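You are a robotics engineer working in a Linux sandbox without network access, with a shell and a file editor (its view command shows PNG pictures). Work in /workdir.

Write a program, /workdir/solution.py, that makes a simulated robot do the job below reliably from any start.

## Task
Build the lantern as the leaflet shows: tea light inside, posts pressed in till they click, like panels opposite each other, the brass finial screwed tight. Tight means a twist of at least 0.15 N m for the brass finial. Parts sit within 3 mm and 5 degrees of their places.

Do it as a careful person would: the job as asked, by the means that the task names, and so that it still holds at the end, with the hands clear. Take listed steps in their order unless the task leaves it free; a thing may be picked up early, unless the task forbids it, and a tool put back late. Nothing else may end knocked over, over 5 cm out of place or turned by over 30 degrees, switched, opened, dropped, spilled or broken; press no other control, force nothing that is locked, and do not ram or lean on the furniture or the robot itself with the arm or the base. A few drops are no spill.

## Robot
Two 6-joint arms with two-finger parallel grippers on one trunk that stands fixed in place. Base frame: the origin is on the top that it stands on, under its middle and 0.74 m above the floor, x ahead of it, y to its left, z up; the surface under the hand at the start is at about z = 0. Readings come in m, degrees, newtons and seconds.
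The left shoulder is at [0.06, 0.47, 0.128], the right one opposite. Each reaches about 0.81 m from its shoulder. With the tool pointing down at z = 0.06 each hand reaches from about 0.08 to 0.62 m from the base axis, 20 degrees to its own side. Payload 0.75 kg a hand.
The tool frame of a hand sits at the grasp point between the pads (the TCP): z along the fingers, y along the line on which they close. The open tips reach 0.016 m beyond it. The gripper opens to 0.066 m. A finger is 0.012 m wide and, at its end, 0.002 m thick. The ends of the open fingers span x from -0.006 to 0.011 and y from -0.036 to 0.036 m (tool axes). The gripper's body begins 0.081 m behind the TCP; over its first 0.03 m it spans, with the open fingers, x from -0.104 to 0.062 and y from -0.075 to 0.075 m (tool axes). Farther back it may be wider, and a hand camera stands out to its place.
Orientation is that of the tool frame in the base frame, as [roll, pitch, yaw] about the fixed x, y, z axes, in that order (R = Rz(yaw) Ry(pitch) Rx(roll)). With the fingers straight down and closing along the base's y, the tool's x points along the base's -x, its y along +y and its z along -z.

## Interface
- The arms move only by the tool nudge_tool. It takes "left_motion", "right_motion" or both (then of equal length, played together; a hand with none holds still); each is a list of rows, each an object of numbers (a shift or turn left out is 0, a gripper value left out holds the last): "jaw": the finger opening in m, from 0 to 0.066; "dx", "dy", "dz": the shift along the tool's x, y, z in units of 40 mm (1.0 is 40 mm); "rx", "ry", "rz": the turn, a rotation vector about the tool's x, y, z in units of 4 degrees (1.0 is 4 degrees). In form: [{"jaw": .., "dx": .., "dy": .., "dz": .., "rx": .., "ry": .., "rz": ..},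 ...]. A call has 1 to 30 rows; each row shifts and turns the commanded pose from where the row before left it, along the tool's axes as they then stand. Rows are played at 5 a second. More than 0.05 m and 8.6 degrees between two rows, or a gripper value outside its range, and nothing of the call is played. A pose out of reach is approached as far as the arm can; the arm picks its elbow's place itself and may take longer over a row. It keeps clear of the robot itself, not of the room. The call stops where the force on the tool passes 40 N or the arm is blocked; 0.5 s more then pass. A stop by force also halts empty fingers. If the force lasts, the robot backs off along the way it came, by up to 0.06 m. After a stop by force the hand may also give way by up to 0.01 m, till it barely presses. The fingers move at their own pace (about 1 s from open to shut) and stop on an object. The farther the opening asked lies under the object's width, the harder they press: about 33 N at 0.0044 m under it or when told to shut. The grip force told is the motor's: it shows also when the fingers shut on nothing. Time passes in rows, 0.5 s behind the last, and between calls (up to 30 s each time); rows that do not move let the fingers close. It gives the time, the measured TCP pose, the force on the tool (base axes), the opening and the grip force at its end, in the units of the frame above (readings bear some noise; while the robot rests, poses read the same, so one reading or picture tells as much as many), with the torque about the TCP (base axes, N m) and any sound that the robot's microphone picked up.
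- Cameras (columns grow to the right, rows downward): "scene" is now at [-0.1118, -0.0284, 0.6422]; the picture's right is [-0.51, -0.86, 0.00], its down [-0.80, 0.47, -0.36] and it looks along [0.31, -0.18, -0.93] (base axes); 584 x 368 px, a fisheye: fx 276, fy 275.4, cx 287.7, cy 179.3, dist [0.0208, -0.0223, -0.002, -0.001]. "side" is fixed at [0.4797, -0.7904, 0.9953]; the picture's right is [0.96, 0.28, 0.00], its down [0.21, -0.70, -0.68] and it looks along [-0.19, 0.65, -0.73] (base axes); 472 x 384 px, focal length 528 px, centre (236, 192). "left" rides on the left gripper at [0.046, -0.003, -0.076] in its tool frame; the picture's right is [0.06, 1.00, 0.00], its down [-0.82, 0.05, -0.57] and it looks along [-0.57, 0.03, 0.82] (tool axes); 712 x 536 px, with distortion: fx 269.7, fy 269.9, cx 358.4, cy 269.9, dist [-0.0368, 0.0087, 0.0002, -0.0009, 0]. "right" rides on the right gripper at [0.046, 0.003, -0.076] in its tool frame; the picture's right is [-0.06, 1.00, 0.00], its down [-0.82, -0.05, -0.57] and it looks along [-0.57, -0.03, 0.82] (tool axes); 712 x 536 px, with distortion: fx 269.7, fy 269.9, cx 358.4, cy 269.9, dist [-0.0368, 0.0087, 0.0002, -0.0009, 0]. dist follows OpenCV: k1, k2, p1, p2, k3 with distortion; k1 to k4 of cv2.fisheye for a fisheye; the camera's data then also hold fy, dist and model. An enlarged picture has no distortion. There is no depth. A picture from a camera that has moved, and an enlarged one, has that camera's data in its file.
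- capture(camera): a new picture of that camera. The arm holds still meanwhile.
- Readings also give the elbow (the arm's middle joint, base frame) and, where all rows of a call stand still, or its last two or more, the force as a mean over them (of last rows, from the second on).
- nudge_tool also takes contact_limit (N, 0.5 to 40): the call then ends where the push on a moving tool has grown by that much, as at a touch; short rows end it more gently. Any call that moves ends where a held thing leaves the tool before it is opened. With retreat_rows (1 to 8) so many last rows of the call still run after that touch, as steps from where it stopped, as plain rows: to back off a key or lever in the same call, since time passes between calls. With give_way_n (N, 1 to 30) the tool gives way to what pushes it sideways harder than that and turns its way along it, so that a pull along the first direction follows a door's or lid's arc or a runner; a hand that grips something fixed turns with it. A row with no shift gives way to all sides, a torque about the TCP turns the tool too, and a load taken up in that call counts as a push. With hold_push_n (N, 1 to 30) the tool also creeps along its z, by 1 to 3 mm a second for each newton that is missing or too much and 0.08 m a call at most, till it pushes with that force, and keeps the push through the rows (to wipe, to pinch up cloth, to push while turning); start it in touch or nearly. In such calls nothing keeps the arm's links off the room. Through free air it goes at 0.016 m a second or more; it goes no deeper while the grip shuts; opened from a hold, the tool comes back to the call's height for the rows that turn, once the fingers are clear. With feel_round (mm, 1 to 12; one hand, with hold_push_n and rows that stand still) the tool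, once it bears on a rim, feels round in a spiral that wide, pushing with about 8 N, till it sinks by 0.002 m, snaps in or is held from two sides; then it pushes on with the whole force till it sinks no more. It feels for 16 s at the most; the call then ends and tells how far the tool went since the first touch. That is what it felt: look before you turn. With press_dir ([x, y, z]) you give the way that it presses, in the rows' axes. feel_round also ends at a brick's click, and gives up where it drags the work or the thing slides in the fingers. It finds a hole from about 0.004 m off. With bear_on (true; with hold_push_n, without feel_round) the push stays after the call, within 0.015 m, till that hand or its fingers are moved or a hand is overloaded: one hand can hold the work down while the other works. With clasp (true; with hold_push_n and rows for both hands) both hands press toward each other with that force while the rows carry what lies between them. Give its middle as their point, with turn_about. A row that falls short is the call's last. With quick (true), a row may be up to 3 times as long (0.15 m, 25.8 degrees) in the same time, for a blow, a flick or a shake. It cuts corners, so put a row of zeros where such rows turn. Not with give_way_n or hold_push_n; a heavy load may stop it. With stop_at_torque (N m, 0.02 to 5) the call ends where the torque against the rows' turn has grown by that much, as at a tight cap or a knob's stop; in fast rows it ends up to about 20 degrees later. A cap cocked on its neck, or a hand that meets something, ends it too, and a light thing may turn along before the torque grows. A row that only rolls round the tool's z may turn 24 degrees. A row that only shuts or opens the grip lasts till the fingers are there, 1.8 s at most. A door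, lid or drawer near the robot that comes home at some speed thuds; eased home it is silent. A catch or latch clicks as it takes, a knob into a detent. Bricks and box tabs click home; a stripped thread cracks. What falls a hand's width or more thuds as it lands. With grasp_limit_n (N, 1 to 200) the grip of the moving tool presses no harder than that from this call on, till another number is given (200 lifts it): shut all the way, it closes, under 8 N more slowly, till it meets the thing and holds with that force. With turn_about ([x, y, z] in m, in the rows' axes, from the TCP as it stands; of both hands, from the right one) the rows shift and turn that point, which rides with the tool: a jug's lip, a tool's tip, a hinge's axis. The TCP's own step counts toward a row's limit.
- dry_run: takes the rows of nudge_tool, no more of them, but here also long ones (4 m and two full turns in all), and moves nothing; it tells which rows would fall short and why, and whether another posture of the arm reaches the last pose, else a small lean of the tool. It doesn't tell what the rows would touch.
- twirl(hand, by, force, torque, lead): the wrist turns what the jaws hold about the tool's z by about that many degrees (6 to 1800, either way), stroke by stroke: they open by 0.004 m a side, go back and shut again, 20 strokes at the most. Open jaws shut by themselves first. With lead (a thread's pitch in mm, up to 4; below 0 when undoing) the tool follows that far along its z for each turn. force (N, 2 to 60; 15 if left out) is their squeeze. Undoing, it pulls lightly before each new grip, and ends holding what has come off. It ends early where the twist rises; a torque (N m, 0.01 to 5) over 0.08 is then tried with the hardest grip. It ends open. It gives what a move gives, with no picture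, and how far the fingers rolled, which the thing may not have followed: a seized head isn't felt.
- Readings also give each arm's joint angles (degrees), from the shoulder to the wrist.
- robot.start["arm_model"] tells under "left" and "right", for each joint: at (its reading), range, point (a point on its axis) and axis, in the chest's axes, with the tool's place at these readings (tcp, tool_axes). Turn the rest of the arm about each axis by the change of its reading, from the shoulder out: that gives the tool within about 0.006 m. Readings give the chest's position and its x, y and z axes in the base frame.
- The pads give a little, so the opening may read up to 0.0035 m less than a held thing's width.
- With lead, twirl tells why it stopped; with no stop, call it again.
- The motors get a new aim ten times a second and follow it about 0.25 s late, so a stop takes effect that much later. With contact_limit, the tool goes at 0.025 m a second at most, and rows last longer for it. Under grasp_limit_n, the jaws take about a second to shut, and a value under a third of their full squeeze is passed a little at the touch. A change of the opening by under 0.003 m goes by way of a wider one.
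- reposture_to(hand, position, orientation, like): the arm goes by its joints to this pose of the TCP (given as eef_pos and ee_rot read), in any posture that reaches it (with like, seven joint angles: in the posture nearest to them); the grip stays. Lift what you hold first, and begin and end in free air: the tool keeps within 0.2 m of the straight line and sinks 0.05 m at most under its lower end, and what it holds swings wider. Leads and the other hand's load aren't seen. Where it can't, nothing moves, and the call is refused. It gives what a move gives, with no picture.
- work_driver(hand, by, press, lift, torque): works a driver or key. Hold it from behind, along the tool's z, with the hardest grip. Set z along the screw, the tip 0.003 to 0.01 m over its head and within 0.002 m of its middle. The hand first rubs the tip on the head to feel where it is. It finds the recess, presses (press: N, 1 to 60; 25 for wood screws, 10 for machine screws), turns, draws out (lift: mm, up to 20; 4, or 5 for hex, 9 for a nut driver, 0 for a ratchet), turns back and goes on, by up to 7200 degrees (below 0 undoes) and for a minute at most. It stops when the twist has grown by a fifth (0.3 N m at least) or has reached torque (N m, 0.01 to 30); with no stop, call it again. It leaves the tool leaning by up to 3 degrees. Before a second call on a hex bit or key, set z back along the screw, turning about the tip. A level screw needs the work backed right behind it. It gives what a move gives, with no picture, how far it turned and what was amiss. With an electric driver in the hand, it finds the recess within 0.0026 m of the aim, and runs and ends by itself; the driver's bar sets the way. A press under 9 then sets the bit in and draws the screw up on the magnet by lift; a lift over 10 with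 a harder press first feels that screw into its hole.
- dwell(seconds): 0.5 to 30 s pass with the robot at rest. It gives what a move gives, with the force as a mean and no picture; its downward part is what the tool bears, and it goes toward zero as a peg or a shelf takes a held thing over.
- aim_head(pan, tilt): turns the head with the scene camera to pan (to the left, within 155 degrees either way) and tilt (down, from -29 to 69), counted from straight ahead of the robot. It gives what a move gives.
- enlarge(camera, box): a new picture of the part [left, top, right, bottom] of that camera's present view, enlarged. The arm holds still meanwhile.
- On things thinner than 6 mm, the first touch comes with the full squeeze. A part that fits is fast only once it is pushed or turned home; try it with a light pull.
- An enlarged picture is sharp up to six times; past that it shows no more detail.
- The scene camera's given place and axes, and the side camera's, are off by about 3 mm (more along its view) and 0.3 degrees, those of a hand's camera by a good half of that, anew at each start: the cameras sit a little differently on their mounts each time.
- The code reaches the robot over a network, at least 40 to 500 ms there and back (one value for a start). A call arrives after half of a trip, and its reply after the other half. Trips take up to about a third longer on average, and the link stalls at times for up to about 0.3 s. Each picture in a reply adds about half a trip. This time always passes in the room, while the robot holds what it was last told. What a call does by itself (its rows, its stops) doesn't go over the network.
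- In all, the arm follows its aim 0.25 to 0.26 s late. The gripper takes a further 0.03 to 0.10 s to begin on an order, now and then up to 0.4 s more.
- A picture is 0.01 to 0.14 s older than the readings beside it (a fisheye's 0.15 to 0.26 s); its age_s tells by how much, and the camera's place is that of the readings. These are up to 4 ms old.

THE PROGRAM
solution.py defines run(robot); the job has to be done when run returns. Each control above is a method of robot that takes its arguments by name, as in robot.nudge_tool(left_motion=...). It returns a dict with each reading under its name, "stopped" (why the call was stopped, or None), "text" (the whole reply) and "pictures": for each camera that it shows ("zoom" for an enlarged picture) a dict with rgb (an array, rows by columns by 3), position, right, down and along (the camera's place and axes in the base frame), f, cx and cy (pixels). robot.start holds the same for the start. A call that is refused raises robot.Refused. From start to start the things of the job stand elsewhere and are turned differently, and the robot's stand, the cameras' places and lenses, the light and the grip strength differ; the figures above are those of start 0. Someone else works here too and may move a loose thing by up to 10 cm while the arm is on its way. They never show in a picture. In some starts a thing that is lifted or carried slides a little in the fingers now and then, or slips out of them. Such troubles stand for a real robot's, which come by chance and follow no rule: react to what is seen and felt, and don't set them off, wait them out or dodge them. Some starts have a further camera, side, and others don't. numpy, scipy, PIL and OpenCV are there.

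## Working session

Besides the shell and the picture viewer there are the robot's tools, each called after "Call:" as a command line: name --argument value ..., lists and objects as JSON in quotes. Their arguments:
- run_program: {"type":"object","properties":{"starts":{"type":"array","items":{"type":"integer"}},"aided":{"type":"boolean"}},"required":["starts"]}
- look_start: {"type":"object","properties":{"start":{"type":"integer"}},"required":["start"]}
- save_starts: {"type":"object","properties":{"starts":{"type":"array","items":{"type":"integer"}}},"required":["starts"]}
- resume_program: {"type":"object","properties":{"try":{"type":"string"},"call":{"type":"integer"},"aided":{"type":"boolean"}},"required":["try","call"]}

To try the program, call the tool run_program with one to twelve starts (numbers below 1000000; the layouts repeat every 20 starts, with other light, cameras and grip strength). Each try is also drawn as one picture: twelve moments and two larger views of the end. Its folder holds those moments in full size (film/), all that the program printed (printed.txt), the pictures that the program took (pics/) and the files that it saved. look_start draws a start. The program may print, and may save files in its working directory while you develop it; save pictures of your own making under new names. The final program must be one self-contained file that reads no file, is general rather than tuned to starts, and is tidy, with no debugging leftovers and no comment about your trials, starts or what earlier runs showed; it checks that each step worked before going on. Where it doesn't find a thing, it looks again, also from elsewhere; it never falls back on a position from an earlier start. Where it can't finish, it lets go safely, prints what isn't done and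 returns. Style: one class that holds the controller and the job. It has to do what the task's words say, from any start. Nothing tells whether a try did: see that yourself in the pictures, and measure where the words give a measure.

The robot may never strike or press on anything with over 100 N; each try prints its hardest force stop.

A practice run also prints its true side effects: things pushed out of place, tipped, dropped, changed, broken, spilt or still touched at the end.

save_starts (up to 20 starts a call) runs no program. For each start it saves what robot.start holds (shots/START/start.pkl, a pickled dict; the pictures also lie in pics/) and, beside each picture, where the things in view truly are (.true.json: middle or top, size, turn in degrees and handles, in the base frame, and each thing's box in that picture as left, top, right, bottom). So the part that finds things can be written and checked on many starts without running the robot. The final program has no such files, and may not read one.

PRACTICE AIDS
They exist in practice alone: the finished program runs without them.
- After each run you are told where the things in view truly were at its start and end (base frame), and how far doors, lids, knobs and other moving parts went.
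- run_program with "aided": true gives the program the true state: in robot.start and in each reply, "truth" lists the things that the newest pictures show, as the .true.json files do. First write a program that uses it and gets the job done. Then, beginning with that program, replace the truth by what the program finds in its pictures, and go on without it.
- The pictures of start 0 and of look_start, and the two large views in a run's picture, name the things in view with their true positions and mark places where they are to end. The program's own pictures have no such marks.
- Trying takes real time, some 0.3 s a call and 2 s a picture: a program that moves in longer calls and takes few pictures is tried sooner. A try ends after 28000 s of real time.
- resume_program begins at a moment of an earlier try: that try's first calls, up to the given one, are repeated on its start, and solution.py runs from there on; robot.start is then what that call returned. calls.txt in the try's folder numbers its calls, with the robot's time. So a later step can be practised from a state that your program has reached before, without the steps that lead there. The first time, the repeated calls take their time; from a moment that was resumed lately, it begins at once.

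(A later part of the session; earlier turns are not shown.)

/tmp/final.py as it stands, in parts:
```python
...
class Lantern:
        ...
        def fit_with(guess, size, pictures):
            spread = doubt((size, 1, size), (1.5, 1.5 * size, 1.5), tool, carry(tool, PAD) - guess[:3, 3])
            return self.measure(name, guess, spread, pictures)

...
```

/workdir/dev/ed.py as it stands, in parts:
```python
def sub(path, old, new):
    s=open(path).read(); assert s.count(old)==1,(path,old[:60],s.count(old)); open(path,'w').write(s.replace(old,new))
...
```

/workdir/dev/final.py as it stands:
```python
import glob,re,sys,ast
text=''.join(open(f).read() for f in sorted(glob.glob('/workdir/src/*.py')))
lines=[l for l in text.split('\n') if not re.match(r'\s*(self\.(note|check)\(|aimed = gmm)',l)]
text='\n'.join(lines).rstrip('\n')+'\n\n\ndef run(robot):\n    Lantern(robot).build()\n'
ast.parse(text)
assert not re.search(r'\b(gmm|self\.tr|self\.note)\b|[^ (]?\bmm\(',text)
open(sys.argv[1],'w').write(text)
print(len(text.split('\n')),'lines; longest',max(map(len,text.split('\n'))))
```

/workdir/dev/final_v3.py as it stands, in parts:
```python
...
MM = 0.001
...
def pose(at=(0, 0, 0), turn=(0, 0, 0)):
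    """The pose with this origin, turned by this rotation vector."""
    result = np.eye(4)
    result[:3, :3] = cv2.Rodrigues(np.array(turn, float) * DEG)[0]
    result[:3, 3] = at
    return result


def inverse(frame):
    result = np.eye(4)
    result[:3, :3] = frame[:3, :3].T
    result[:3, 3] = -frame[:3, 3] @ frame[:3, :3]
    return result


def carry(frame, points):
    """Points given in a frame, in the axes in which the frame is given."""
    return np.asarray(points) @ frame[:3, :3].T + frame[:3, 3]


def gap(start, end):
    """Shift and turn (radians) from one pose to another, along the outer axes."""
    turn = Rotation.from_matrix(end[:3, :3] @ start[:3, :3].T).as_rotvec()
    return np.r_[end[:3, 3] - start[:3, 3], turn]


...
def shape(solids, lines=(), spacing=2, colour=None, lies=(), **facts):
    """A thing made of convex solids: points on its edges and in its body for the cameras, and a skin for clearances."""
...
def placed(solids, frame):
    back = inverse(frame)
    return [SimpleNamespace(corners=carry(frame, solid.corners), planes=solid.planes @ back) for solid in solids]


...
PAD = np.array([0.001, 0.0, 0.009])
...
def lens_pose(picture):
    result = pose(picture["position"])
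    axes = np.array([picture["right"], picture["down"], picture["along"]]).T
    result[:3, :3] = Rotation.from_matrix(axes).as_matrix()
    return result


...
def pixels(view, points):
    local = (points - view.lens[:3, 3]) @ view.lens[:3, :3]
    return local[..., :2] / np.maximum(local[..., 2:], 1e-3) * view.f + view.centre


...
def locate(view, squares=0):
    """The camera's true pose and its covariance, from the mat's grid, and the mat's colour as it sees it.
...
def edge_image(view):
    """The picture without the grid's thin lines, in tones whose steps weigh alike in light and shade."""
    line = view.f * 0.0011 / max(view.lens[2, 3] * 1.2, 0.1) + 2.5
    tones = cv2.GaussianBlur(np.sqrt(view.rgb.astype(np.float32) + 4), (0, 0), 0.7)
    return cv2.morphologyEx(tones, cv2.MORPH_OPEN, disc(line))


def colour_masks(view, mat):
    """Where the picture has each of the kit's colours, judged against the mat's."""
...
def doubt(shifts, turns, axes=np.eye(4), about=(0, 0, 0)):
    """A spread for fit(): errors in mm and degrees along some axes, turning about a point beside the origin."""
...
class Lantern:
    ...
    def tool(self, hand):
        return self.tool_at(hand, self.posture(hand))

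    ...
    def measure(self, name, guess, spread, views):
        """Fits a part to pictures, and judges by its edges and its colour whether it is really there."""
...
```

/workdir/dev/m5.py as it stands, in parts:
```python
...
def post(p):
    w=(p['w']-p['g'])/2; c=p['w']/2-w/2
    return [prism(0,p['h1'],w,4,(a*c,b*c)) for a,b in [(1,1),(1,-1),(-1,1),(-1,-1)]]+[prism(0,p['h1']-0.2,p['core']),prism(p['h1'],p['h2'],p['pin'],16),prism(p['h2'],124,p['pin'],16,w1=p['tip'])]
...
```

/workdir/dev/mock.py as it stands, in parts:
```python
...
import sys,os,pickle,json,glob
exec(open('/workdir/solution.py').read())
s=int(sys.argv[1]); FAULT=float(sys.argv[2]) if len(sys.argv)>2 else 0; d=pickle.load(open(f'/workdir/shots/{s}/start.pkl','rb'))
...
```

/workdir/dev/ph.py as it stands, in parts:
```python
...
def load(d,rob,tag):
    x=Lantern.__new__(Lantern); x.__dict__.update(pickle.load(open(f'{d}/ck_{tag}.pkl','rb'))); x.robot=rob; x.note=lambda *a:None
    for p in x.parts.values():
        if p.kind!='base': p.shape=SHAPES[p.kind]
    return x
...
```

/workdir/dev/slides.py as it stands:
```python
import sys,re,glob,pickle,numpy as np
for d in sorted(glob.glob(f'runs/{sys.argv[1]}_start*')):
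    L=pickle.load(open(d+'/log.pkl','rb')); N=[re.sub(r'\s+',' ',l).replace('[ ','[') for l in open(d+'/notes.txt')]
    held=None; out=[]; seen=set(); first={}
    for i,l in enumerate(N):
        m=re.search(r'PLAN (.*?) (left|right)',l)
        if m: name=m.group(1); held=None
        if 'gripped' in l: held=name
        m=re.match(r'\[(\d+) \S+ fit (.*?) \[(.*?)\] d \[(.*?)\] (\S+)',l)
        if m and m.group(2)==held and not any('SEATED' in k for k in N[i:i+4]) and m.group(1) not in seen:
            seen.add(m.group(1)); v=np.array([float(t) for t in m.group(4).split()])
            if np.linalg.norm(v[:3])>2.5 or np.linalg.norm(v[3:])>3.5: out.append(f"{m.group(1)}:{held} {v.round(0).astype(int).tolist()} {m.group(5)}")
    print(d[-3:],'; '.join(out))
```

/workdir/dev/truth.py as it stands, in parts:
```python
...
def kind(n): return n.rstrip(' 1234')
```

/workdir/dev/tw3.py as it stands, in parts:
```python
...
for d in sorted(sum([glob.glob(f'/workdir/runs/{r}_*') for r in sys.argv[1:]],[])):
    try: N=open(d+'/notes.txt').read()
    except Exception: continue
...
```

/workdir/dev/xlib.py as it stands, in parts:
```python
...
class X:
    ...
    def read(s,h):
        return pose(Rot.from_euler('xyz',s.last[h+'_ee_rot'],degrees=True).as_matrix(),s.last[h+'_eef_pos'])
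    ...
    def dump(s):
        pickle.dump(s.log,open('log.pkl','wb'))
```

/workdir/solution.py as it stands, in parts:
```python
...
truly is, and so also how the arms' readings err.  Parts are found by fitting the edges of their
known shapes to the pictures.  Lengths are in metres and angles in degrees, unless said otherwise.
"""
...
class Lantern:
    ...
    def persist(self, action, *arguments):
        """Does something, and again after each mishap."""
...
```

```bash
cd /workdir; for r in 039 040 041; do python3 dev/slides.py $r | cut -c1-420; done; sed -n '225,262p' solution.py; grep -n "^PAD\|^def grasp" -A6 solution.py | head -30
cat > dev/replay.py <<'E'
import sys,os,pickle,json,glob,copy,time,numpy as np
from PIL import Image
d=os.path.abspath(sys.argv[1]); tag=d[-3:]
L=pickle.load(open(d+'/log.pkl','rb'))
def pic(p):
    j=json.load(open(p[:-4]+'.json')); j['rgb']=np.array(Image.open(p).convert('RGB')); return j
pics=[p for p in sorted(glob.glob(d+'/pics/*.png'),key=lambda p:int(os.path.basename(p).split('_')[0])) if not os.path.basename(p).startswith('000')]
print(len(L),len(pics),sum(l['name'] in('enlarge','capture') for l in L), L[0]['r'].keys())
E
python3 dev/replay.py runs/041_start818; ls runs/041_start818 | grep -v "^fit_" | tr '\n' ' '; ls shots | tr '\n' ' '
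```

```text
800 
801 
802 95:post 3 [1, 3, 1, 2, -1, 1] 0.29; 194:panel 1 [-1, 0, -5, 0, 0, 0] 0.44
803 79:post 2 [0, 9, -1, 8, 0, 2] 0.27
804 642:roof [3, 0, 0, 0, 0, 0] 0.48
806 212:panel 3 [-1, 0, -4, 0, 1, 0] 0.45; 473:roof [3, 0, 0, 0, 0, 0] 0.38
805 379:finial [-3, 0, 0, 0, 0, 0] 0.17
807 410:finial [1, 3, 0, 0, 0, 0] 0.11
808 42:finial [2, -3, 1, 0, 0, 0] 0.34; 273:panel 4 [0, -1, -6, 0, 0, 0] 0.42
809 
810 
811 
812 162:panel 1 [0, -1, -4, 0, 0, -1] 0.34; 563:black step [3, 3, 0, 0, 0, -1] 0.12; 609:finial [0, 3, 0, 0, 0, 0] 0.22
813 40:black step [-3, 0, 1, 0, 0, 0] 0.51; 52:tea light [-1, 0, 2, 0, 0, 0] 0.33; 76:post 3 [0, 0, -3, 0, 0, 1] 0.32; 228:panel 3 [-1, 1, -3, 0, 0, 0] 0.44; 297:panel 4 [0, 0, -5, -1, 0, 0] 0.4; 333:roof [-1, -1, -4, 0, 0, 0] 0.31
815 140:post 4 [0, -3, 0, -3, 0, 1] 0.29
816 38:finial [0, 0, -2, -3, 2, 0] 0.27; 288:panel 4 [0, -2, 1, 0, 0, 0] 0.41; 412:finial [3, -2, -2, 0, 0, 0] 0.23
817 41:copper step [1, -3, 1, 0, 0, 0] 0.38; 343:roof [0, 0, -6, 0, 0, 0] 0.33
821 60:post 4 [-1, 3, -4, 4, 0, 0] 0.3; 194:panel 3 [-2, 0, 0, 0, 0, 0] 0.39; 229:panel 2 [-1, 0, -4, 0, 0, 0] 0.37; 300:roof [0, 0, -5, 0, 0, 0] 0.32
814 
818 
819 359:black step [-2, 2, -1, 0, 0, 0] 0.31
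822 
824 31:copper step [0, -1, -2, 0, 0, 0] 0.4; 41:copper step [-1, 2, 0, 0, 0, 0] 0.42
827 426:finial [1, 3, 0, 0, 0, 0] 0.12
831 41:copper step [1, 2, 0, 0, 0, 0] 0.45; 78:post 3 [-1, 2, -2, 0, 1, 1] 0.31
832 
833 
835 
836 124:post 3 [0, 3, 1, 3, 0, 0] 0.29; 364:copper step [0, 0, -5, 2, 0, 0] 0.4; 423:finial [-6, 0, -1, 0, 0, 0] 0.18
852 
SHAPES = {
    "base": shape([prism(0, 11.7, 135.6), prism(11.7, 22.2, 124)],
                  [marks(ring(22.2, 40.2, 24))] + [marks(ring(22.2, 16.8, 4, at)) for at in SOCKETS], 3, "black",
                  turns=4),
    "tea light": shape([prism(0, 23.8, 37.7, 24), prism(23.8, 40, 9, 8, top=3)],
                       [marks(ring(23.8, 30, 24))], 2, "white",
                       width=0.038, turns=24, lies=(90, 140), grips=[(tilt, 15) for tilt in LOW_TILTS],
                       lift=0.02, rims=[0.010], foot=(13.3, 14.2, 36), leans=(5, 3.5)),
    "post": shape([prism(0, 116, 16), prism(116, 121, 6.2, 12), prism(121, 124, 6.2, 12, top=2.5)],
                  groove_lines(), 3, "black", width=0.016, turns=4, lies=(90,),
                  grips=[(tilt, height) for height in (48, 66) for tilt in (30, 20, 40, 8, -15, -30)],
                  lift=0.032, rims=[0.010], foot=(8, 8.4, 13.8), leans=(8, 5.5, 3)),
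    "tree panel": PANEL,
    "sunburst panel": PANEL,
    "roof": shape([prism(0, 8.1, 124), prism(8.1, 22, 55.6), prism(22, 45, 7.7), prism(45, 57, 5.8, 12)],
                  [marks(ring(8.1, 7.5, 12, at)) for at in SOCKETS], 3, "black",
                  width=0.056, turns=4, grips=[(tilt, 11) for tilt in LOW_TILTS], lift=0.02, rims=[0.008],
                  probes=[0.007], stray=(0.4, 0.4)),
    "copper step": shape([prism(0, 12, 41.7)], [marks(ring(12, 9))], 2, "copper", width=0.042, turns=4,
                         grips=[(tilt, 3) for tilt in LOW_TILTS], lift=0.02, rims=[0.035, 0.023]),
    "black step": shape([prism(0, 12, 27.8)], [marks(ring(12, 9))], 1.5, "black", width=0.028, turns=4,
                        grips=[(tilt, 3) for tilt in LOW_TILTS], lift=0.02, rims=[0.023, 0.011]),
    "finial": shape(lathe(12, (0, 23), (14, 23), (16, 14.8), (20.5, 14.8), (22, 8.5), (27, 8.5), (36, 1.2)),
                    (), 1.5, "brass", width=0.023, turns=24, lies=(116, 90),
                    grips=[(tilt, 3) for tilt in sorted(LOW_TILTS, key=abs)], lift=0.02, rims=[0.011],
                    probes=[0.004], stray=(0.25, 0.25)),
}

# The leaflet's steps, each with the seat of its part in the frame of the base
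STEPS = [(kind, pose(np.array(at) * MM, (0, 0, yaw))) for kind, at, yaw in (
    ("tea light", (0, 0, 12), 0), *[("post", (x, y, 12), 0) for x, y in SOCKETS],
    ("tree panel", (0, SOCKET, 22), 0), ("tree panel", (0, -SOCKET, 22), 0),
    ("sunburst panel", (SOCKET, 0, 22), 90), ("sunburst panel", (-SOCKET, 0, 22), 90),
    ("roof", (0, 0, 128), 0), ("copper step", (0, 0, 150), 0), ("black step", (0, 0, 162), 0),
    ("finial", (0, 0, 174), 0))]

BOARD = block((-100, 200), (-295, 295), (0, 9))
BOARD_SIDES = block((-100, 200), (-295, 295), (-900, 900))
272:PAD = np.array([0.001, 0.0, 0.009])
273-LENS = block((40, 61), (-9, 9), (-90, -70))
274-PALM = [block((-32, 31), (-76, 76), (-104, -80)), block((-33, 28), (-26, 26), (-215, -104)),
275-        block((-104, -33), (-28, 28), (-136, -92))]
276-FINGER_SKIN = np.minimum(shape(finger(0, 1)).skin, [1, 1, 0.014])
277-PALM_SKIN = shape(PALM + [LENS]).skin
278-MAST = [prism(0, 52, 98, 12), prism(52, 80, 84, 8), prism(80, 135, 64, 8),
--
653:def grasp(yaw, tilt, at=(0, 0, 0)):
654-    """The tool's pose with its pads at a point and its fingers leaning from straight down toward a bearing."""
655-    result = pose(turn=(0, 0, yaw)) @ pose(turn=(0, 180 - tilt, 0))
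656-    result[:3, 3] = at - result[:3, :3] @ PAD
657-    return result
658-
659-
597 149 149 dict_keys(['stopped', 'text', 'clock', 'left_eef_pos', 'left_ee_rot', 'left_wrist_force', 'left_wrist_torque', 'left_width', 'left_grip_force', 'left_joint angles', 'left_elbow', 'right_eef_pos', 'right_ee_rot', 'right_wrist_force', 'right_wrist_torque', 'right_width', 'right_grip_force', 'right_joint angles', 'right_elbow', "left joints allow a turn about the tool's z of", 'chest position', 'chest axes', 'head pan, tilt'])
calls.txt ck_0.pkl ck_1.pkl ck_10.pkl ck_11.pkl ck_12.pkl ck_2.pkl ck_3.pkl ck_4.pkl ck_5.pkl ck_6.pkl ck_7.pkl ck_8.pkl ck_9.pkl film film.png log.pkl notes.txt pics printed.txt search_022_blackstep.png search_022_copperstep.png search_022_finial.png search_022_roof.png search_022_tealight.png solution.py 0 1 10 11 12 13 14 15 16 17 18 19 2 3 4 5 6 7 8 9 
```

```bash
cd /workdir; cat dev/main.py | head -60; cat > dev/replay.py <<'E'
import os
os.environ['OMP_NUM_THREADS']='1'; os.environ['OPENBLAS_NUM_THREADS']='1'
import sys,pickle,json,glob,copy,time,re,numpy as np,types
from PIL import Image
d=os.path.abspath(sys.argv[1]); tag=d[-3:]; first,last=int(sys.argv[2]),int(sys.argv[3])
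L=pickle.load(open(d+'/log.pkl','rb'))
def pic(p):
    j=json.load(open(p[:-4]+'.json')); j['rgb']=np.array(Image.open(p).convert('RGB')); return j
pics=[p for p in sorted(glob.glob(d+'/pics/*.png'),key=lambda p:int(os.path.basename(p).split('_')[0])) if not os.path.basename(p).startswith('000')]
it=iter(pics)
for l in L:
    if l['name'] in('enlarge','capture'): l['pic']=next(it)
ck={int(m.group(2)):int(m.group(1)) for l in open(d+'/notes.txt') for m in [re.match(r'\[(\d+) \S+ checkpoint (\d+)',l)] if m}
M=types.ModuleType('solution'); sys.modules['solution']=M; exec(open(d+'/solution.py').read(),M.__dict__)
class Off(Exception): pass
class R:
    class Refused(Exception): pass
    def __getattr__(s,n):
        def f(**kw):
            while n in('enlarge','capture') and L[s.i]['name']!=n: s.i+=1; s.x.readings.update(L[s.i-1]['r'])
            l=L[s.i]
            if l['name']!=n: return dict(L[s.i-1]['r'],heard='')
            if n=='enlarge' and kw['camera']!=l['kw']['camera']: raise Off(f'{s.i} camera')
            s.i+=1; r=dict(l['r'])
            if 'pic' in l: r['pictures']={'zoom':pic(l['pic'])}
            return r
        return f
os.makedirs('/tmp/holds',exist_ok=True)
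class X(M.Lantern):
    def measure_hold(s,hand,views):
        name=s.arms[hand].held
        st=pickle.dumps(dict(state={k:v for k,v in s.__dict__.items() if k not in('robot','plain')},hand=hand,views=views))
        super().measure_hold(hand,views)
        pickle.dump((st,s.parts[name].hold),open(f'/tmp/holds/{tag}_{s.robot.i:03d}_{s.parts[name].kind.split()[-1]}.pkl','wb'))
        raise Off('ok')
for k in range(first,last+1):
    x=X.__new__(X); x.__dict__.update(pickle.load(open(f'{d}/ck_{k}.pkl','rb'))); x.robot=R(); x.robot.i=ck[k]; x.robot.x=x
    t=time.time()
    try:
        while 1: x.persist(x.fit_next,0)
    except Exception as e: print(tag,k,repr(e),round(time.time()-t,1),end='; ',flush=True)
print()
E
(timeout 100 python3 dev/replay.py runs/041_start818 0 5 &  timeout 100 python3 dev/replay.py runs/041_start836 0 5; wait); ls -la /tmp/holds; df -h /tmp | tail -1
```

```text
def main(x): x.build(); x.note('END',x.clicks,len(x.steps),dict(x.setbacks),round(x.twist,2))
total 8
drwxr-xr-x 2 agent agent 4096 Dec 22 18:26 .
drwxrwxrwt 6 root  root  4096 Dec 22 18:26 ..
/dev/vda        252G   20G   62G  24% /
```

```bash
cd /workdir; cmp solution.py dev/final_v3.py && echo same; ps aux --sort=-%cpu | head -5; grep -n checkpoint runs/041_start818/notes.txt | head -14; timeout -s INT 25 python3 -X faulthandler dev/replay.py runs/041_start818 1 1 2>&1 | tail -30
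```

```text
same
USER       PID %CPU %MEM    VSZ   RSS TTY      STAT START   TIME COMMAND
root         1  0.9  0.3  65988 13604 ?        S<Ll 12:27   3:22 /process_api --firecracker-init --addr 0.0.0.0:2024 --max-ws-buffer-size 32768 --block-local-connections --log-vsock-port 5002 --control-vsock-port 5001 --listen-vsock-port 2024 --tcp-readiness-only --auth-required
root       445  0.7  0.0      0     0 ?        I    12:27   2:44 [kdamond.0]
root        15  0.0  0.0      0     0 ?        I    12:27   0:04 [rcu_preempt]
53:[70 146s] checkpoint 12
80:[97 194s] checkpoint 11
112:[123 237s] checkpoint 10
140:[147 283s] checkpoint 9
171:[171 319s] checkpoint 8
226:[210 396s] checkpoint 7
278:[247 458s] checkpoint 6
330:[280 508s] checkpoint 5
382:[316 564s] checkpoint 4
409:[341 610s] checkpoint 3
437:[370 663s] checkpoint 2
460:[396 711s] checkpoint 1
568:[553 980s] checkpoint 0
818 1 AttributeError("'X' object has no attribute 'note'") 0.2; 
```

```bash
cd /workdir; sed -i "s/^class X(M.Lantern):/class X(M.Lantern):\n    def note(s,*a): pass\n    def check(s,*a): pass\n    def tr(s,*a): return ''/" dev/replay.py
(for r in 041_start818 039_start803; do timeout 25 python3 dev/replay.py runs/$r 9 12; done &  for r in 041_start836 040_start821; do timeout 25 python3 dev/replay.py runs/$r 9 12; done; wait); ls -la /tmp/holds; grep -n "def measure_hold" -A20 src/f_job.py src/e_plan.py | cut -d- -f3- ; cat dev/ed.py
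```

```text
836 9 Off('ok') 1.5; 818 9 Off('ok') 1.5; 836 10 Off('ok') 1.0; 818 10 Off('ok') 2.0; 836 11 Off('ok') 1.7; 818 11 Off('ok') 1.6; 836 12 Off('ok') 1.7; 
818 12 Off('ok') 1.3; 
821 9 Off('ok') 1.1; 803 9 Off('ok') 1.6; 821 10 Off('ok') 1.8; 803 10 Off('ok') 1.2; 821 11 Off('ok') 1.5; 803 11 Off('ok') 1.7; 821 12 Off('ok') 1.3; 
803 12 Off('ok') 1.3; 
total 548312
drwxr-xr-x 2 agent agent     4096 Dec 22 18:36 .
drwxrwxrwt 6 root  root      4096 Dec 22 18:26 ..
-rw-r--r-- 1 agent agent 34989722 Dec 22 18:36 803_056_post.pkl
-rw-r--r-- 1 agent agent 35054534 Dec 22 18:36 803_079_post.pkl
-rw-r--r-- 1 agent agent 35119053 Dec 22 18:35 803_106_post.pkl
-rw-r--r-- 1 agent agent 35183831 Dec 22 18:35 803_131_post.pkl
-rw-r--r-- 1 agent agent 34993602 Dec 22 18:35 818_084_post.pkl
-rw-r--r-- 1 agent agent 35058337 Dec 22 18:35 818_110_post.pkl
-rw-r--r-- 1 agent agent 35122941 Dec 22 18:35 818_136_post.pkl
-rw-r--r-- 1 agent agent 35187478 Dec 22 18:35 818_158_post.pkl
-rw-r--r-- 1 agent agent 34985116 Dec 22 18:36 821_060_post.pkl
-rw-r--r-- 1 agent agent 35049758 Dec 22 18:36 821_084_post.pkl
-rw-r--r-- 1 agent agent 35114301 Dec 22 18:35 821_110_post.pkl
-rw-r--r-- 1 agent agent 35178794 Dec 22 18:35 821_134_post.pkl
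-rw-r--r-- 1 agent agent 34997654 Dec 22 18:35 836_082_post.pkl
-rw-r--r-- 1 agent agent 35062395 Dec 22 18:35 836_107_post.pkl
-rw-r--r-- 1 agent agent 35135212 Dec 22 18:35 836_155_post.pkl
-rw-r--r-- 1 agent agent 35199805 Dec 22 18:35 836_178_post.pkl
src/f_job.py:59:    def measure_hold(self, hand, views):
        """Measures how the held part sits in the fingers, in which it may have slid or swung.

        The first picture is the hand's own, which shows a panel edge-on only.
        """
        name, tool = self.arms[hand].held, self.tool(hand)
        part = self.parts[name]

        def fit_with(guess, size, pictures):
            spread = doubt((size, 1, size), (1.5, 1.5 * size, 1.5), tool, carry(tool, PAD) - guess[:3, 3])
            return self.measure(name, guess, spread, pictures)

        fits, flat = [fit_with(tool @ part.hold, 2, views)], part.shape is PANEL
        if flat or fits[0].match < 0.3:
            fits += [fit_with(fit_with(tool @ part.hold, size, views[flat:]).pose, 1, views) for size in (4, 8)]
        seen = max(fits, key=lambda each: each.match + 0.015 * (each is fits[0]))
        part.pose, part.hold = seen.pose, inverse(tool) @ seen.pose

    def landmark(self):
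        """The part that tells where the seats are: the base, or the roof once that is on."""
        return "base" if self.parts["roof"].seat is None else "roof"
def sub(path, old, new):
    s=open(path).read(); assert s.count(old)==1,(path,old[:60],s.count(old)); open(path,'w').write(s.replace(old,new))
def between(path, first, after, new):
    s=open(path).read(); i=s.index(first); j=s.index(after,i) if after else len(s); open(path,'w').write(s[:i]+new+s[j:])
A,B,C,D,E,F=[f'/workdir/src/{n}.py' for n in('a_geom','b_vision','c_arm','d_look','e_plan','f_job')]
```

```bash
cd /workdir; cat > dev/swing.py <<'E'
import os
os.environ['OMP_NUM_THREADS']='1'; os.environ['OPENBLAS_NUM_THREADS']='1'
import sys,pickle,glob,time,types,numpy as np
exec(open('dev/final_v3.py').read()); cv2.setNumThreads(1)
files=sorted(glob.glob('/tmp/holds/*post.pkl'))[int(sys.argv[1])::2]
for f in files:
    st,ref=pickle.load(open(f,'rb')); st=pickle.loads(st)
    x=Lantern.__new__(Lantern); x.__dict__.update(st['state']); hand,views=st['hand'],st['views']
    name=x.arms[hand].held; part=x.parts[name]; out=[]; t=time.time()
    ms=[]; om=x.measure
    def meas(*a): r=om(*a); ms.append(r.match); return r
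    x.measure=meas
    for sw in (0,-10,10,-16,16,-25,25):
        part.hold=pose(PAD,(0,sw,0))@pose(-PAD)@ref; ms.clear()
        x.measure_hold(hand,views)
        out.append(f"{sw}:{np.linalg.norm(gap(ref,part.hold)[:3])/MM:.0f}mm/{ms[0]:.2f}/{max(ms):.2f}")
    print(f[-16:-9],len(views),' '.join(out),round(time.time()-t,1),flush=True)
E
(timeout 80 python3 dev/swing.py 0 & timeout 80 python3 dev/swing.py 1; wait)
```

```text
803_056 3 0:0mm/0.31/0.31 -10:0mm/0.31/0.31 10:0mm/0.31/0.31 -16:0mm/0.20/0.31 16:0mm/0.19/0.31 -25:2mm/0.16/0.31 25:0mm/0.16/0.31 2.3
803_079 3 0:1mm/0.27/0.27 -10:1mm/0.23/0.27 10:1mm/0.22/0.27 -16:1mm/0.21/0.27 16:1mm/0.20/0.27 -25:8mm/0.18/0.21 25:1mm/0.19/0.27 3.3
803_106 3 0:0mm/0.31/0.31 -10:0mm/0.28/0.31 10:2mm/0.30/0.30 -16:1mm/0.28/0.31 16:0mm/0.21/0.31 -25:8mm/0.23/0.29 25:18mm/0.18/0.26 2.4
803_131 3 0:0mm/0.27/0.27 -10:0mm/0.23/0.27 10:2mm/0.26/0.27 -16:0mm/0.21/0.27 16:0mm/0.20/0.27 -25:2mm/0.15/0.25 25:10mm/0.18/0.24 3.2
818_084 3 0:0mm/0.31/0.31 -10:0mm/0.23/0.31 10:2mm/0.25/0.31 -16:0mm/0.19/0.31 16:0mm/0.21/0.31 -25:1mm/0.18/0.31 25:3mm/0.18/0.24 2.9
818_110 3 0:0mm/0.26/0.26 -10:1mm/0.23/0.24 10:0mm/0.21/0.25 -16:3mm/0.21/0.24 16:5mm/0.20/0.22 -25:0mm/0.19/0.26 25:9mm/0.19/0.21 3.4
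818_136 3 0:0mm/0.27/0.27 -10:0mm/0.24/0.27 10:0mm/0.23/0.27 -16:1mm/0.20/0.26 16:1mm/0.21/0.27 -25:3mm/0.17/0.26 25:1mm/0.18/0.27 3.3
818_158 3 0:0mm/0.28/0.28 -10:3mm/0.25/0.27 10:3mm/0.19/0.27 -16:3mm/0.19/0.29 16:4mm/0.15/0.26 -25:4mm/0.15/0.27 25:9mm/0.14/0.20 2.5
821_060 3 0:1mm/0.31/0.31 -10:2mm/0.31/0.31 10:2mm/0.23/0.31 -16:2mm/0.20/0.31 16:2mm/0.22/0.31 -25:9mm/0.18/0.23 25:22mm/0.20/0.24 2.7
821_084 3 0:0mm/0.33/0.33 -10:1mm/0.28/0.34 10:1mm/0.26/0.34 -16:2mm/0.20/0.34 16:1mm/0.19/0.34 -25:6mm/0.18/0.26 25:1mm/0.12/0.34 1.9
821_134 3 0:0mm/0.30/0.30 -10:1mm/0.26/0.30 10:0mm/0.24/0.30 -16:1mm/0.18/0.30 16:0mm/0.15/0.30 -25:6mm/0.11/0.21 25:5mm/0.12/0.29 1.9
821_110 3 0:0mm/0.29/0.29 -10:1mm/0.27/0.29 10:0mm/0.26/0.29 -16:0mm/0.23/0.29 16:0mm/0.22/0.29 -25:10mm/0.18/0.26 25:9mm/0.17/0.26 3.2
836_107 3 0:0mm/0.27/0.27 -10:1mm/0.27/0.28 10:1mm/0.26/0.27 -16:0mm/0.20/0.27 16:1mm/0.20/0.27 -25:17mm/0.17/0.18 25:9mm/0.16/0.26 3.2
836_082 3 0:0mm/0.32/0.32 -10:0mm/0.29/0.32 10:1mm/0.31/0.31 -16:0mm/0.27/0.32 16:0mm/0.23/0.32 -25:10mm/0.19/0.27 25:4mm/0.21/0.29 2.7
836_155 3 0:0mm/0.33/0.33 -10:0mm/0.33/0.33 10:0mm/0.33/0.33 -16:0mm/0.24/0.33 16:0mm/0.22/0.33 -25:9mm/0.21/0.25 25:6mm/0.18/0.30 2.3
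836_178 3 0:1mm/0.25/0.25 -10:2mm/0.25/0.25 10:4mm/0.24/0.25 -16:2mm/0.20/0.25 16:1mm/0.22/0.26 -25:2mm/0.15/0.24 25:6mm/0.20/0.23 3.5
```

```bash
cd /workdir; cat > dev/s918.py <<'E'
import sys,pickle,glob,time,json,numpy as np
from PIL import Image
exec(open('dev/final_v3.py').read())
def pic(n,c='zoom'):
    p=f'runs/043_start918/pics/{n:03d}_{c}'; j=json.load(open(p+'.json')); j['rgb']=np.array(Image.open(p+'.png').convert('RGB')); return j
st,ref=pickle.load(open('/tmp/holds/818_158_post.pkl','rb')); st=pickle.loads(st)
x=Lantern.__new__(Lantern); x.__dict__.update(st['state']); hand,v818=st['hand'],st['views']; x.plain={}
name=x.arms[hand].held; part=x.parts[name]; t818=x.tool(hand); h0=part.hold.copy()
def show(f): return np.round(np.r_[f[:3,3]/MM,Rotation.from_matrix(f[:3,:3]).as_euler('xyz',degrees=True)],1)
print(hand,name,'818 tool',show(t818),'post',show(t818@ref),'grip',show(inverse(h0)))
def mk(n,guess):
    p=pic(n); v=SimpleNamespace(rgb=p['rgb'],f=p['f'],lens=guess@lens_pose(p),located=False,centre=np.array([p['cx'],p['cy']])-.5)
    f=locate(v,3); print(n,'located',bool(f)); 
    if f: v.lens=f.lens
    v.tones=edge_image(v); v.colours=colour_masks(v,f.colour if f else 0); return v
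s=mk(6,x.stand); G=s.lens@inverse(lens_pose(pic(6))); ims=[]
for a,b in((178,179),(188,189)):
    views=[mk(a,G),mk(b,G)]; views[1].lens=s.lens; tool=views[0].lens@inverse(v818[0].lens)@t818
    for v,o in zip(views,v818): v.robot=placed(o.robot,tool@inverse(t818))
    x.tool=lambda h:tool; print('tool',show(tool),'nominal post',show(tool@h0))
    part.hold=h0; x.measure_hold(hand,views); old=part.pose; print('old',show(old))
    fits=[]
    for sw in range(-40,41,10):
        g=tool@pose(PAD,(0,sw,0))@pose(-PAD)@h0
        r=x.measure(name,g,doubt((3,1,3),(1.5,4.5,1.5),tool,carry(tool,PAD)-g[:3,3]),views); fits.append(r); print(sw,show(r.pose),round(r.match,3))
    best=max(fits,key=lambda r:r.match)
    for v in views:
        im=v.rgb.copy()
        for fr,c in((old,(255,0,0)),(best.pose,(0,255,0))):
            for p in pixels(v,carry(fr,part.shape.points)): cv2.circle(im,(int(p[0]),int(p[1])),1,c,-1)
        ims.append(cv2.resize(im,(int(im.shape[1]*420/im.shape[0]),420)))
Image.fromarray(np.vstack([np.hstack(ims[:2]),np.hstack(ims[2:])])).save('out/s918b.png')
E
timeout 60 python3 dev/s918.py
```

```text
left post 1 818 tool [ -41.    44.2  103.1 -172.6   11.4   92.5] post [-48.7  50.2  40.1   9.8   6.8   0.9] grip [  0.    2.8  64.  180.   20.   90. ]
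6 located True
178 located True
179 located True
tool [ -39.8   81.   106.9 -171.1   27.3   94.1] nominal post [-48.5  69.8  44.4  -7.6   7.9  -0. ]
old [-48.8  75.7  33.5   1.2   8.   -0. ]
-40 [-44.1  37.7  60.  -47.6   6.7   1.2] 0.147
-30 [-45.5  49.9  50.9 -30.4   6.6   0.5] 0.125
-20 [-46.7  60.6  45.5 -18.8   6.9   0.3] 0.144
-10 [-47.7  67.9  43.6  -6.8   8.4   0.2] 0.15
0 [-47.4  75.   43.1  -0.4   8.1   0. ] 0.165
10 [-46.6  84.   43.3   9.7   6.4  -0.4] 0.189
20 [-47.   84.1  43.6  10.    7.6  -0.5] 0.186
30 [-46.8  86.6  44.   16.8   7.4  -0.7] 0.194
40 [-49.  108.2  49.3  33.    9.2   0.6] 0.139
188 located True
189 located True
tool [ -42.6   89.6  107.1 -168.1   38.5   97.1] nominal post [-52.4  66.   48.3 -19.1   9.3  -0.4]
old [-50.9  67.9  46.9 -17.3   8.4  -0.4]
-40 [-47.6  37.9  70.5 -59.5   8.4   0.1] 0.164
-30 [-49.   48.8  57.9 -43.5   8.3   0.1] 0.128
-20 [-49.7  54.5  53.8 -33.1   8.3   0.2] 0.123
-10 [-50.7  62.8  47.3 -23.5   8.1  -0.1] 0.132
0 [-51.1  68.7  46.1 -16.9   8.3  -0.4] 0.132
10 [-51.3  81.   45.   -3.8   8.6  -0.5] 0.136
20 [-51.4  91.5  45.9   3.9   8.7  -0.6] 0.171
30 [-51.5  91.8  45.7   4.1   8.8  -0.8] 0.171
40 [-51.9  96.2  43.1  16.5   9.5  -1. ] 0.146
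```

View /workdir/out/s918b.png

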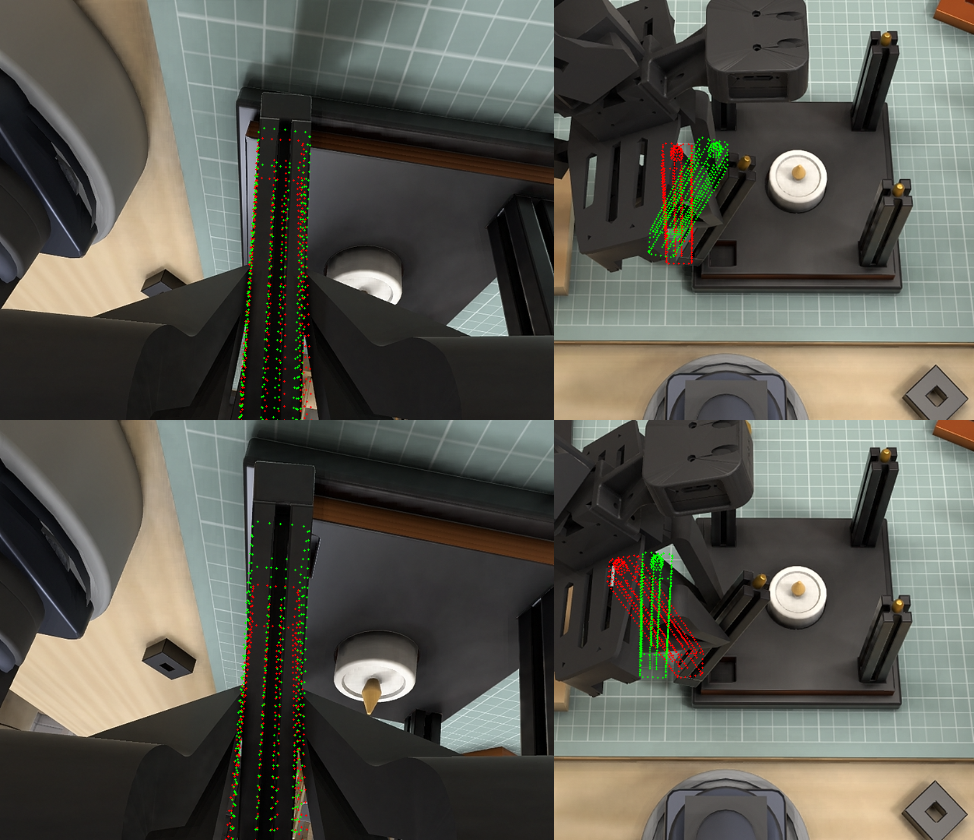

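```bash
cd /workdir; python3 - <<'E'
exec(open('/workdir/dev/ed.py').read())
sub(F,'''        seen = max(fits, key=lambda each: each.match + 0.015 * (each is fits[0]))
        part.pose, part.hold''','''        seen = max(fits, key=lambda each: each.match + 0.015 * (each is fits[0]))
        if part.kind == "post" and fits[0].match < 0.25:
            swung = [tool @ pose(PAD, (0, swing, 0)) @ pose(-PAD) @ part.hold for swing in (-42, -30, -18, 18, 30, 42)]
            fits = [seen] + [fit_with(fit_with(guess, 4, views).pose, 2, views) for guess in swung]
            seen = max(fits, key=lambda each: each.match + 0.015 * (each is fits[0]))
        part.pose, part.hold''')
E
python3 dev/final.py dev/cand.py; sed -i 's#dev/final_v3.py#dev/cand.py#' dev/swing.py dev/s918.py; sed -i 's/for sw in (0,-10,10,-16,16,-25,25)/for sw in (0,10,-25,25,-38,38)/' dev/swing.py
sed -i 's/views\[1\].lens=s.lens;/views[1].lens=s.lens; views[0].lens[1,3]-=2*PITCH[1]; h0=inverse(raised(inverse(h0),0.046-inverse(h0)[2,3]));/; s/; print(sw,show(r.pose),round(r.match,3))//' dev/s918.py
(timeout 60 python3 dev/swing.py 0 & timeout 60 python3 dev/swing.py 1; wait); timeout 30 python3 dev/s918.py
```

```text
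2009 lines; longest 120
803_056 3 0:0mm/0.31/0.31 10:0mm/0.31/0.31 -25:2mm/0.16/0.31 25:0mm/0.16/0.31 -38:0mm/0.14/0.31 38:0mm/0.15/0.31 7.2
803_079 3 0:1mm/0.27/0.27 10:1mm/0.22/0.27 -25:1mm/0.18/0.27 25:1mm/0.19/0.27 -38:1mm/0.15/0.27 38:1mm/0.16/0.27 9.0
803_106 3 0:0mm/0.31/0.31 10:2mm/0.30/0.30 -25:8mm/0.23/0.31 25:0mm/0.18/0.32 -38:0mm/0.20/0.32 38:0mm/0.15/0.31 6.9
803_131 3 0:0mm/0.27/0.27 10:2mm/0.26/0.27 -25:2mm/0.15/0.27 25:0mm/0.18/0.27 -38:0mm/0.14/0.27 38:1mm/0.12/0.27 7.5
818_084 3 0:0mm/0.31/0.31 10:2mm/0.25/0.31 -25:1mm/0.18/0.31 25:0mm/0.18/0.31 -38:0mm/0.14/0.31 38:0mm/0.14/0.31 8.6
818_110 3 0:0mm/0.26/0.26 10:0mm/0.21/0.25 -25:0mm/0.19/0.26 25:0mm/0.19/0.26 -38:3mm/0.16/0.24 38:3mm/0.14/0.24 8.7
818_136 3 0:0mm/0.27/0.27 10:0mm/0.23/0.27 -25:3mm/0.17/0.27 25:1mm/0.18/0.27 -38:0mm/0.13/0.27 38:0mm/0.15/0.27 8.1
818_158 3 0:0mm/0.28/0.28 10:3mm/0.19/0.28 -25:4mm/0.15/0.27 25:3mm/0.14/0.28 -38:3mm/0.08/0.28 38:0mm/0.11/0.28 6.4
821_084 3 0:0mm/0.33/0.33 10:1mm/0.26/0.34 -25:1mm/0.18/0.34 25:1mm/0.12/0.34 -38:1mm/0.15/0.34 38:1mm/0.10/0.34 4.9
821_060 3 0:1mm/0.31/0.31 10:2mm/0.23/0.31 -25:2mm/0.18/0.31 25:2mm/0.20/0.31 -38:2mm/0.17/0.31 38:2mm/0.19/0.31 8.3
821_134 3 0:0mm/0.30/0.30 10:0mm/0.24/0.30 -25:1mm/0.11/0.31 25:5mm/0.12/0.30 -38:1mm/0.13/0.30 38:1mm/0.10/0.30 6.1
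821_110 3 0:0mm/0.29/0.29 10:0mm/0.26/0.29 -25:0mm/0.18/0.29 25:0mm/0.17/0.29 -38:0mm/0.16/0.29 38:0mm/0.14/0.29 7.5
836_107 3 0:0mm/0.27/0.27 10:1mm/0.26/0.27 -25:0mm/0.17/0.28 25:0mm/0.16/0.28 -38:0mm/0.15/0.28 38:0mm/0.15/0.28 7.2
836_082 3 0:0mm/0.32/0.32 10:1mm/0.31/0.31 -25:0mm/0.19/0.32 25:0mm/0.21/0.32 -38:0mm/0.17/0.32 38:0mm/0.18/0.32 6.9
836_178 3 0:1mm/0.25/0.25 10:1mm/0.24/0.25 -25:2mm/0.15/0.25 25:1mm/0.20/0.25 -38:1mm/0.14/0.25 38:1mm/0.13/0.25 8.3
left post 1 818 tool [ -41.    44.2  103.1 -172.6   11.4   92.5] post [-48.7  50.2  40.1   9.8   6.8   0.9] grip [  0.    2.8  64.  180.   20.   90. ]
6 located True
178 located True
179 located True
tool [ -39.8   61.   106.9 -171.1   27.3   94.1] nominal post [-46.   52.2  62.1  -7.6   7.9  -0. ]
old [-44.6  61.1  60.7  16.5   7.3  -0.3]
188 located True
189 located True
tool [ -42.6   69.6  107.1 -168.1   38.5   97.1] nominal post [-49.6  51.9  65.1 -19.1   9.3  -0.4]
old [-45.5  33.9  79.4 -59.2   6.9  -0. ]
```

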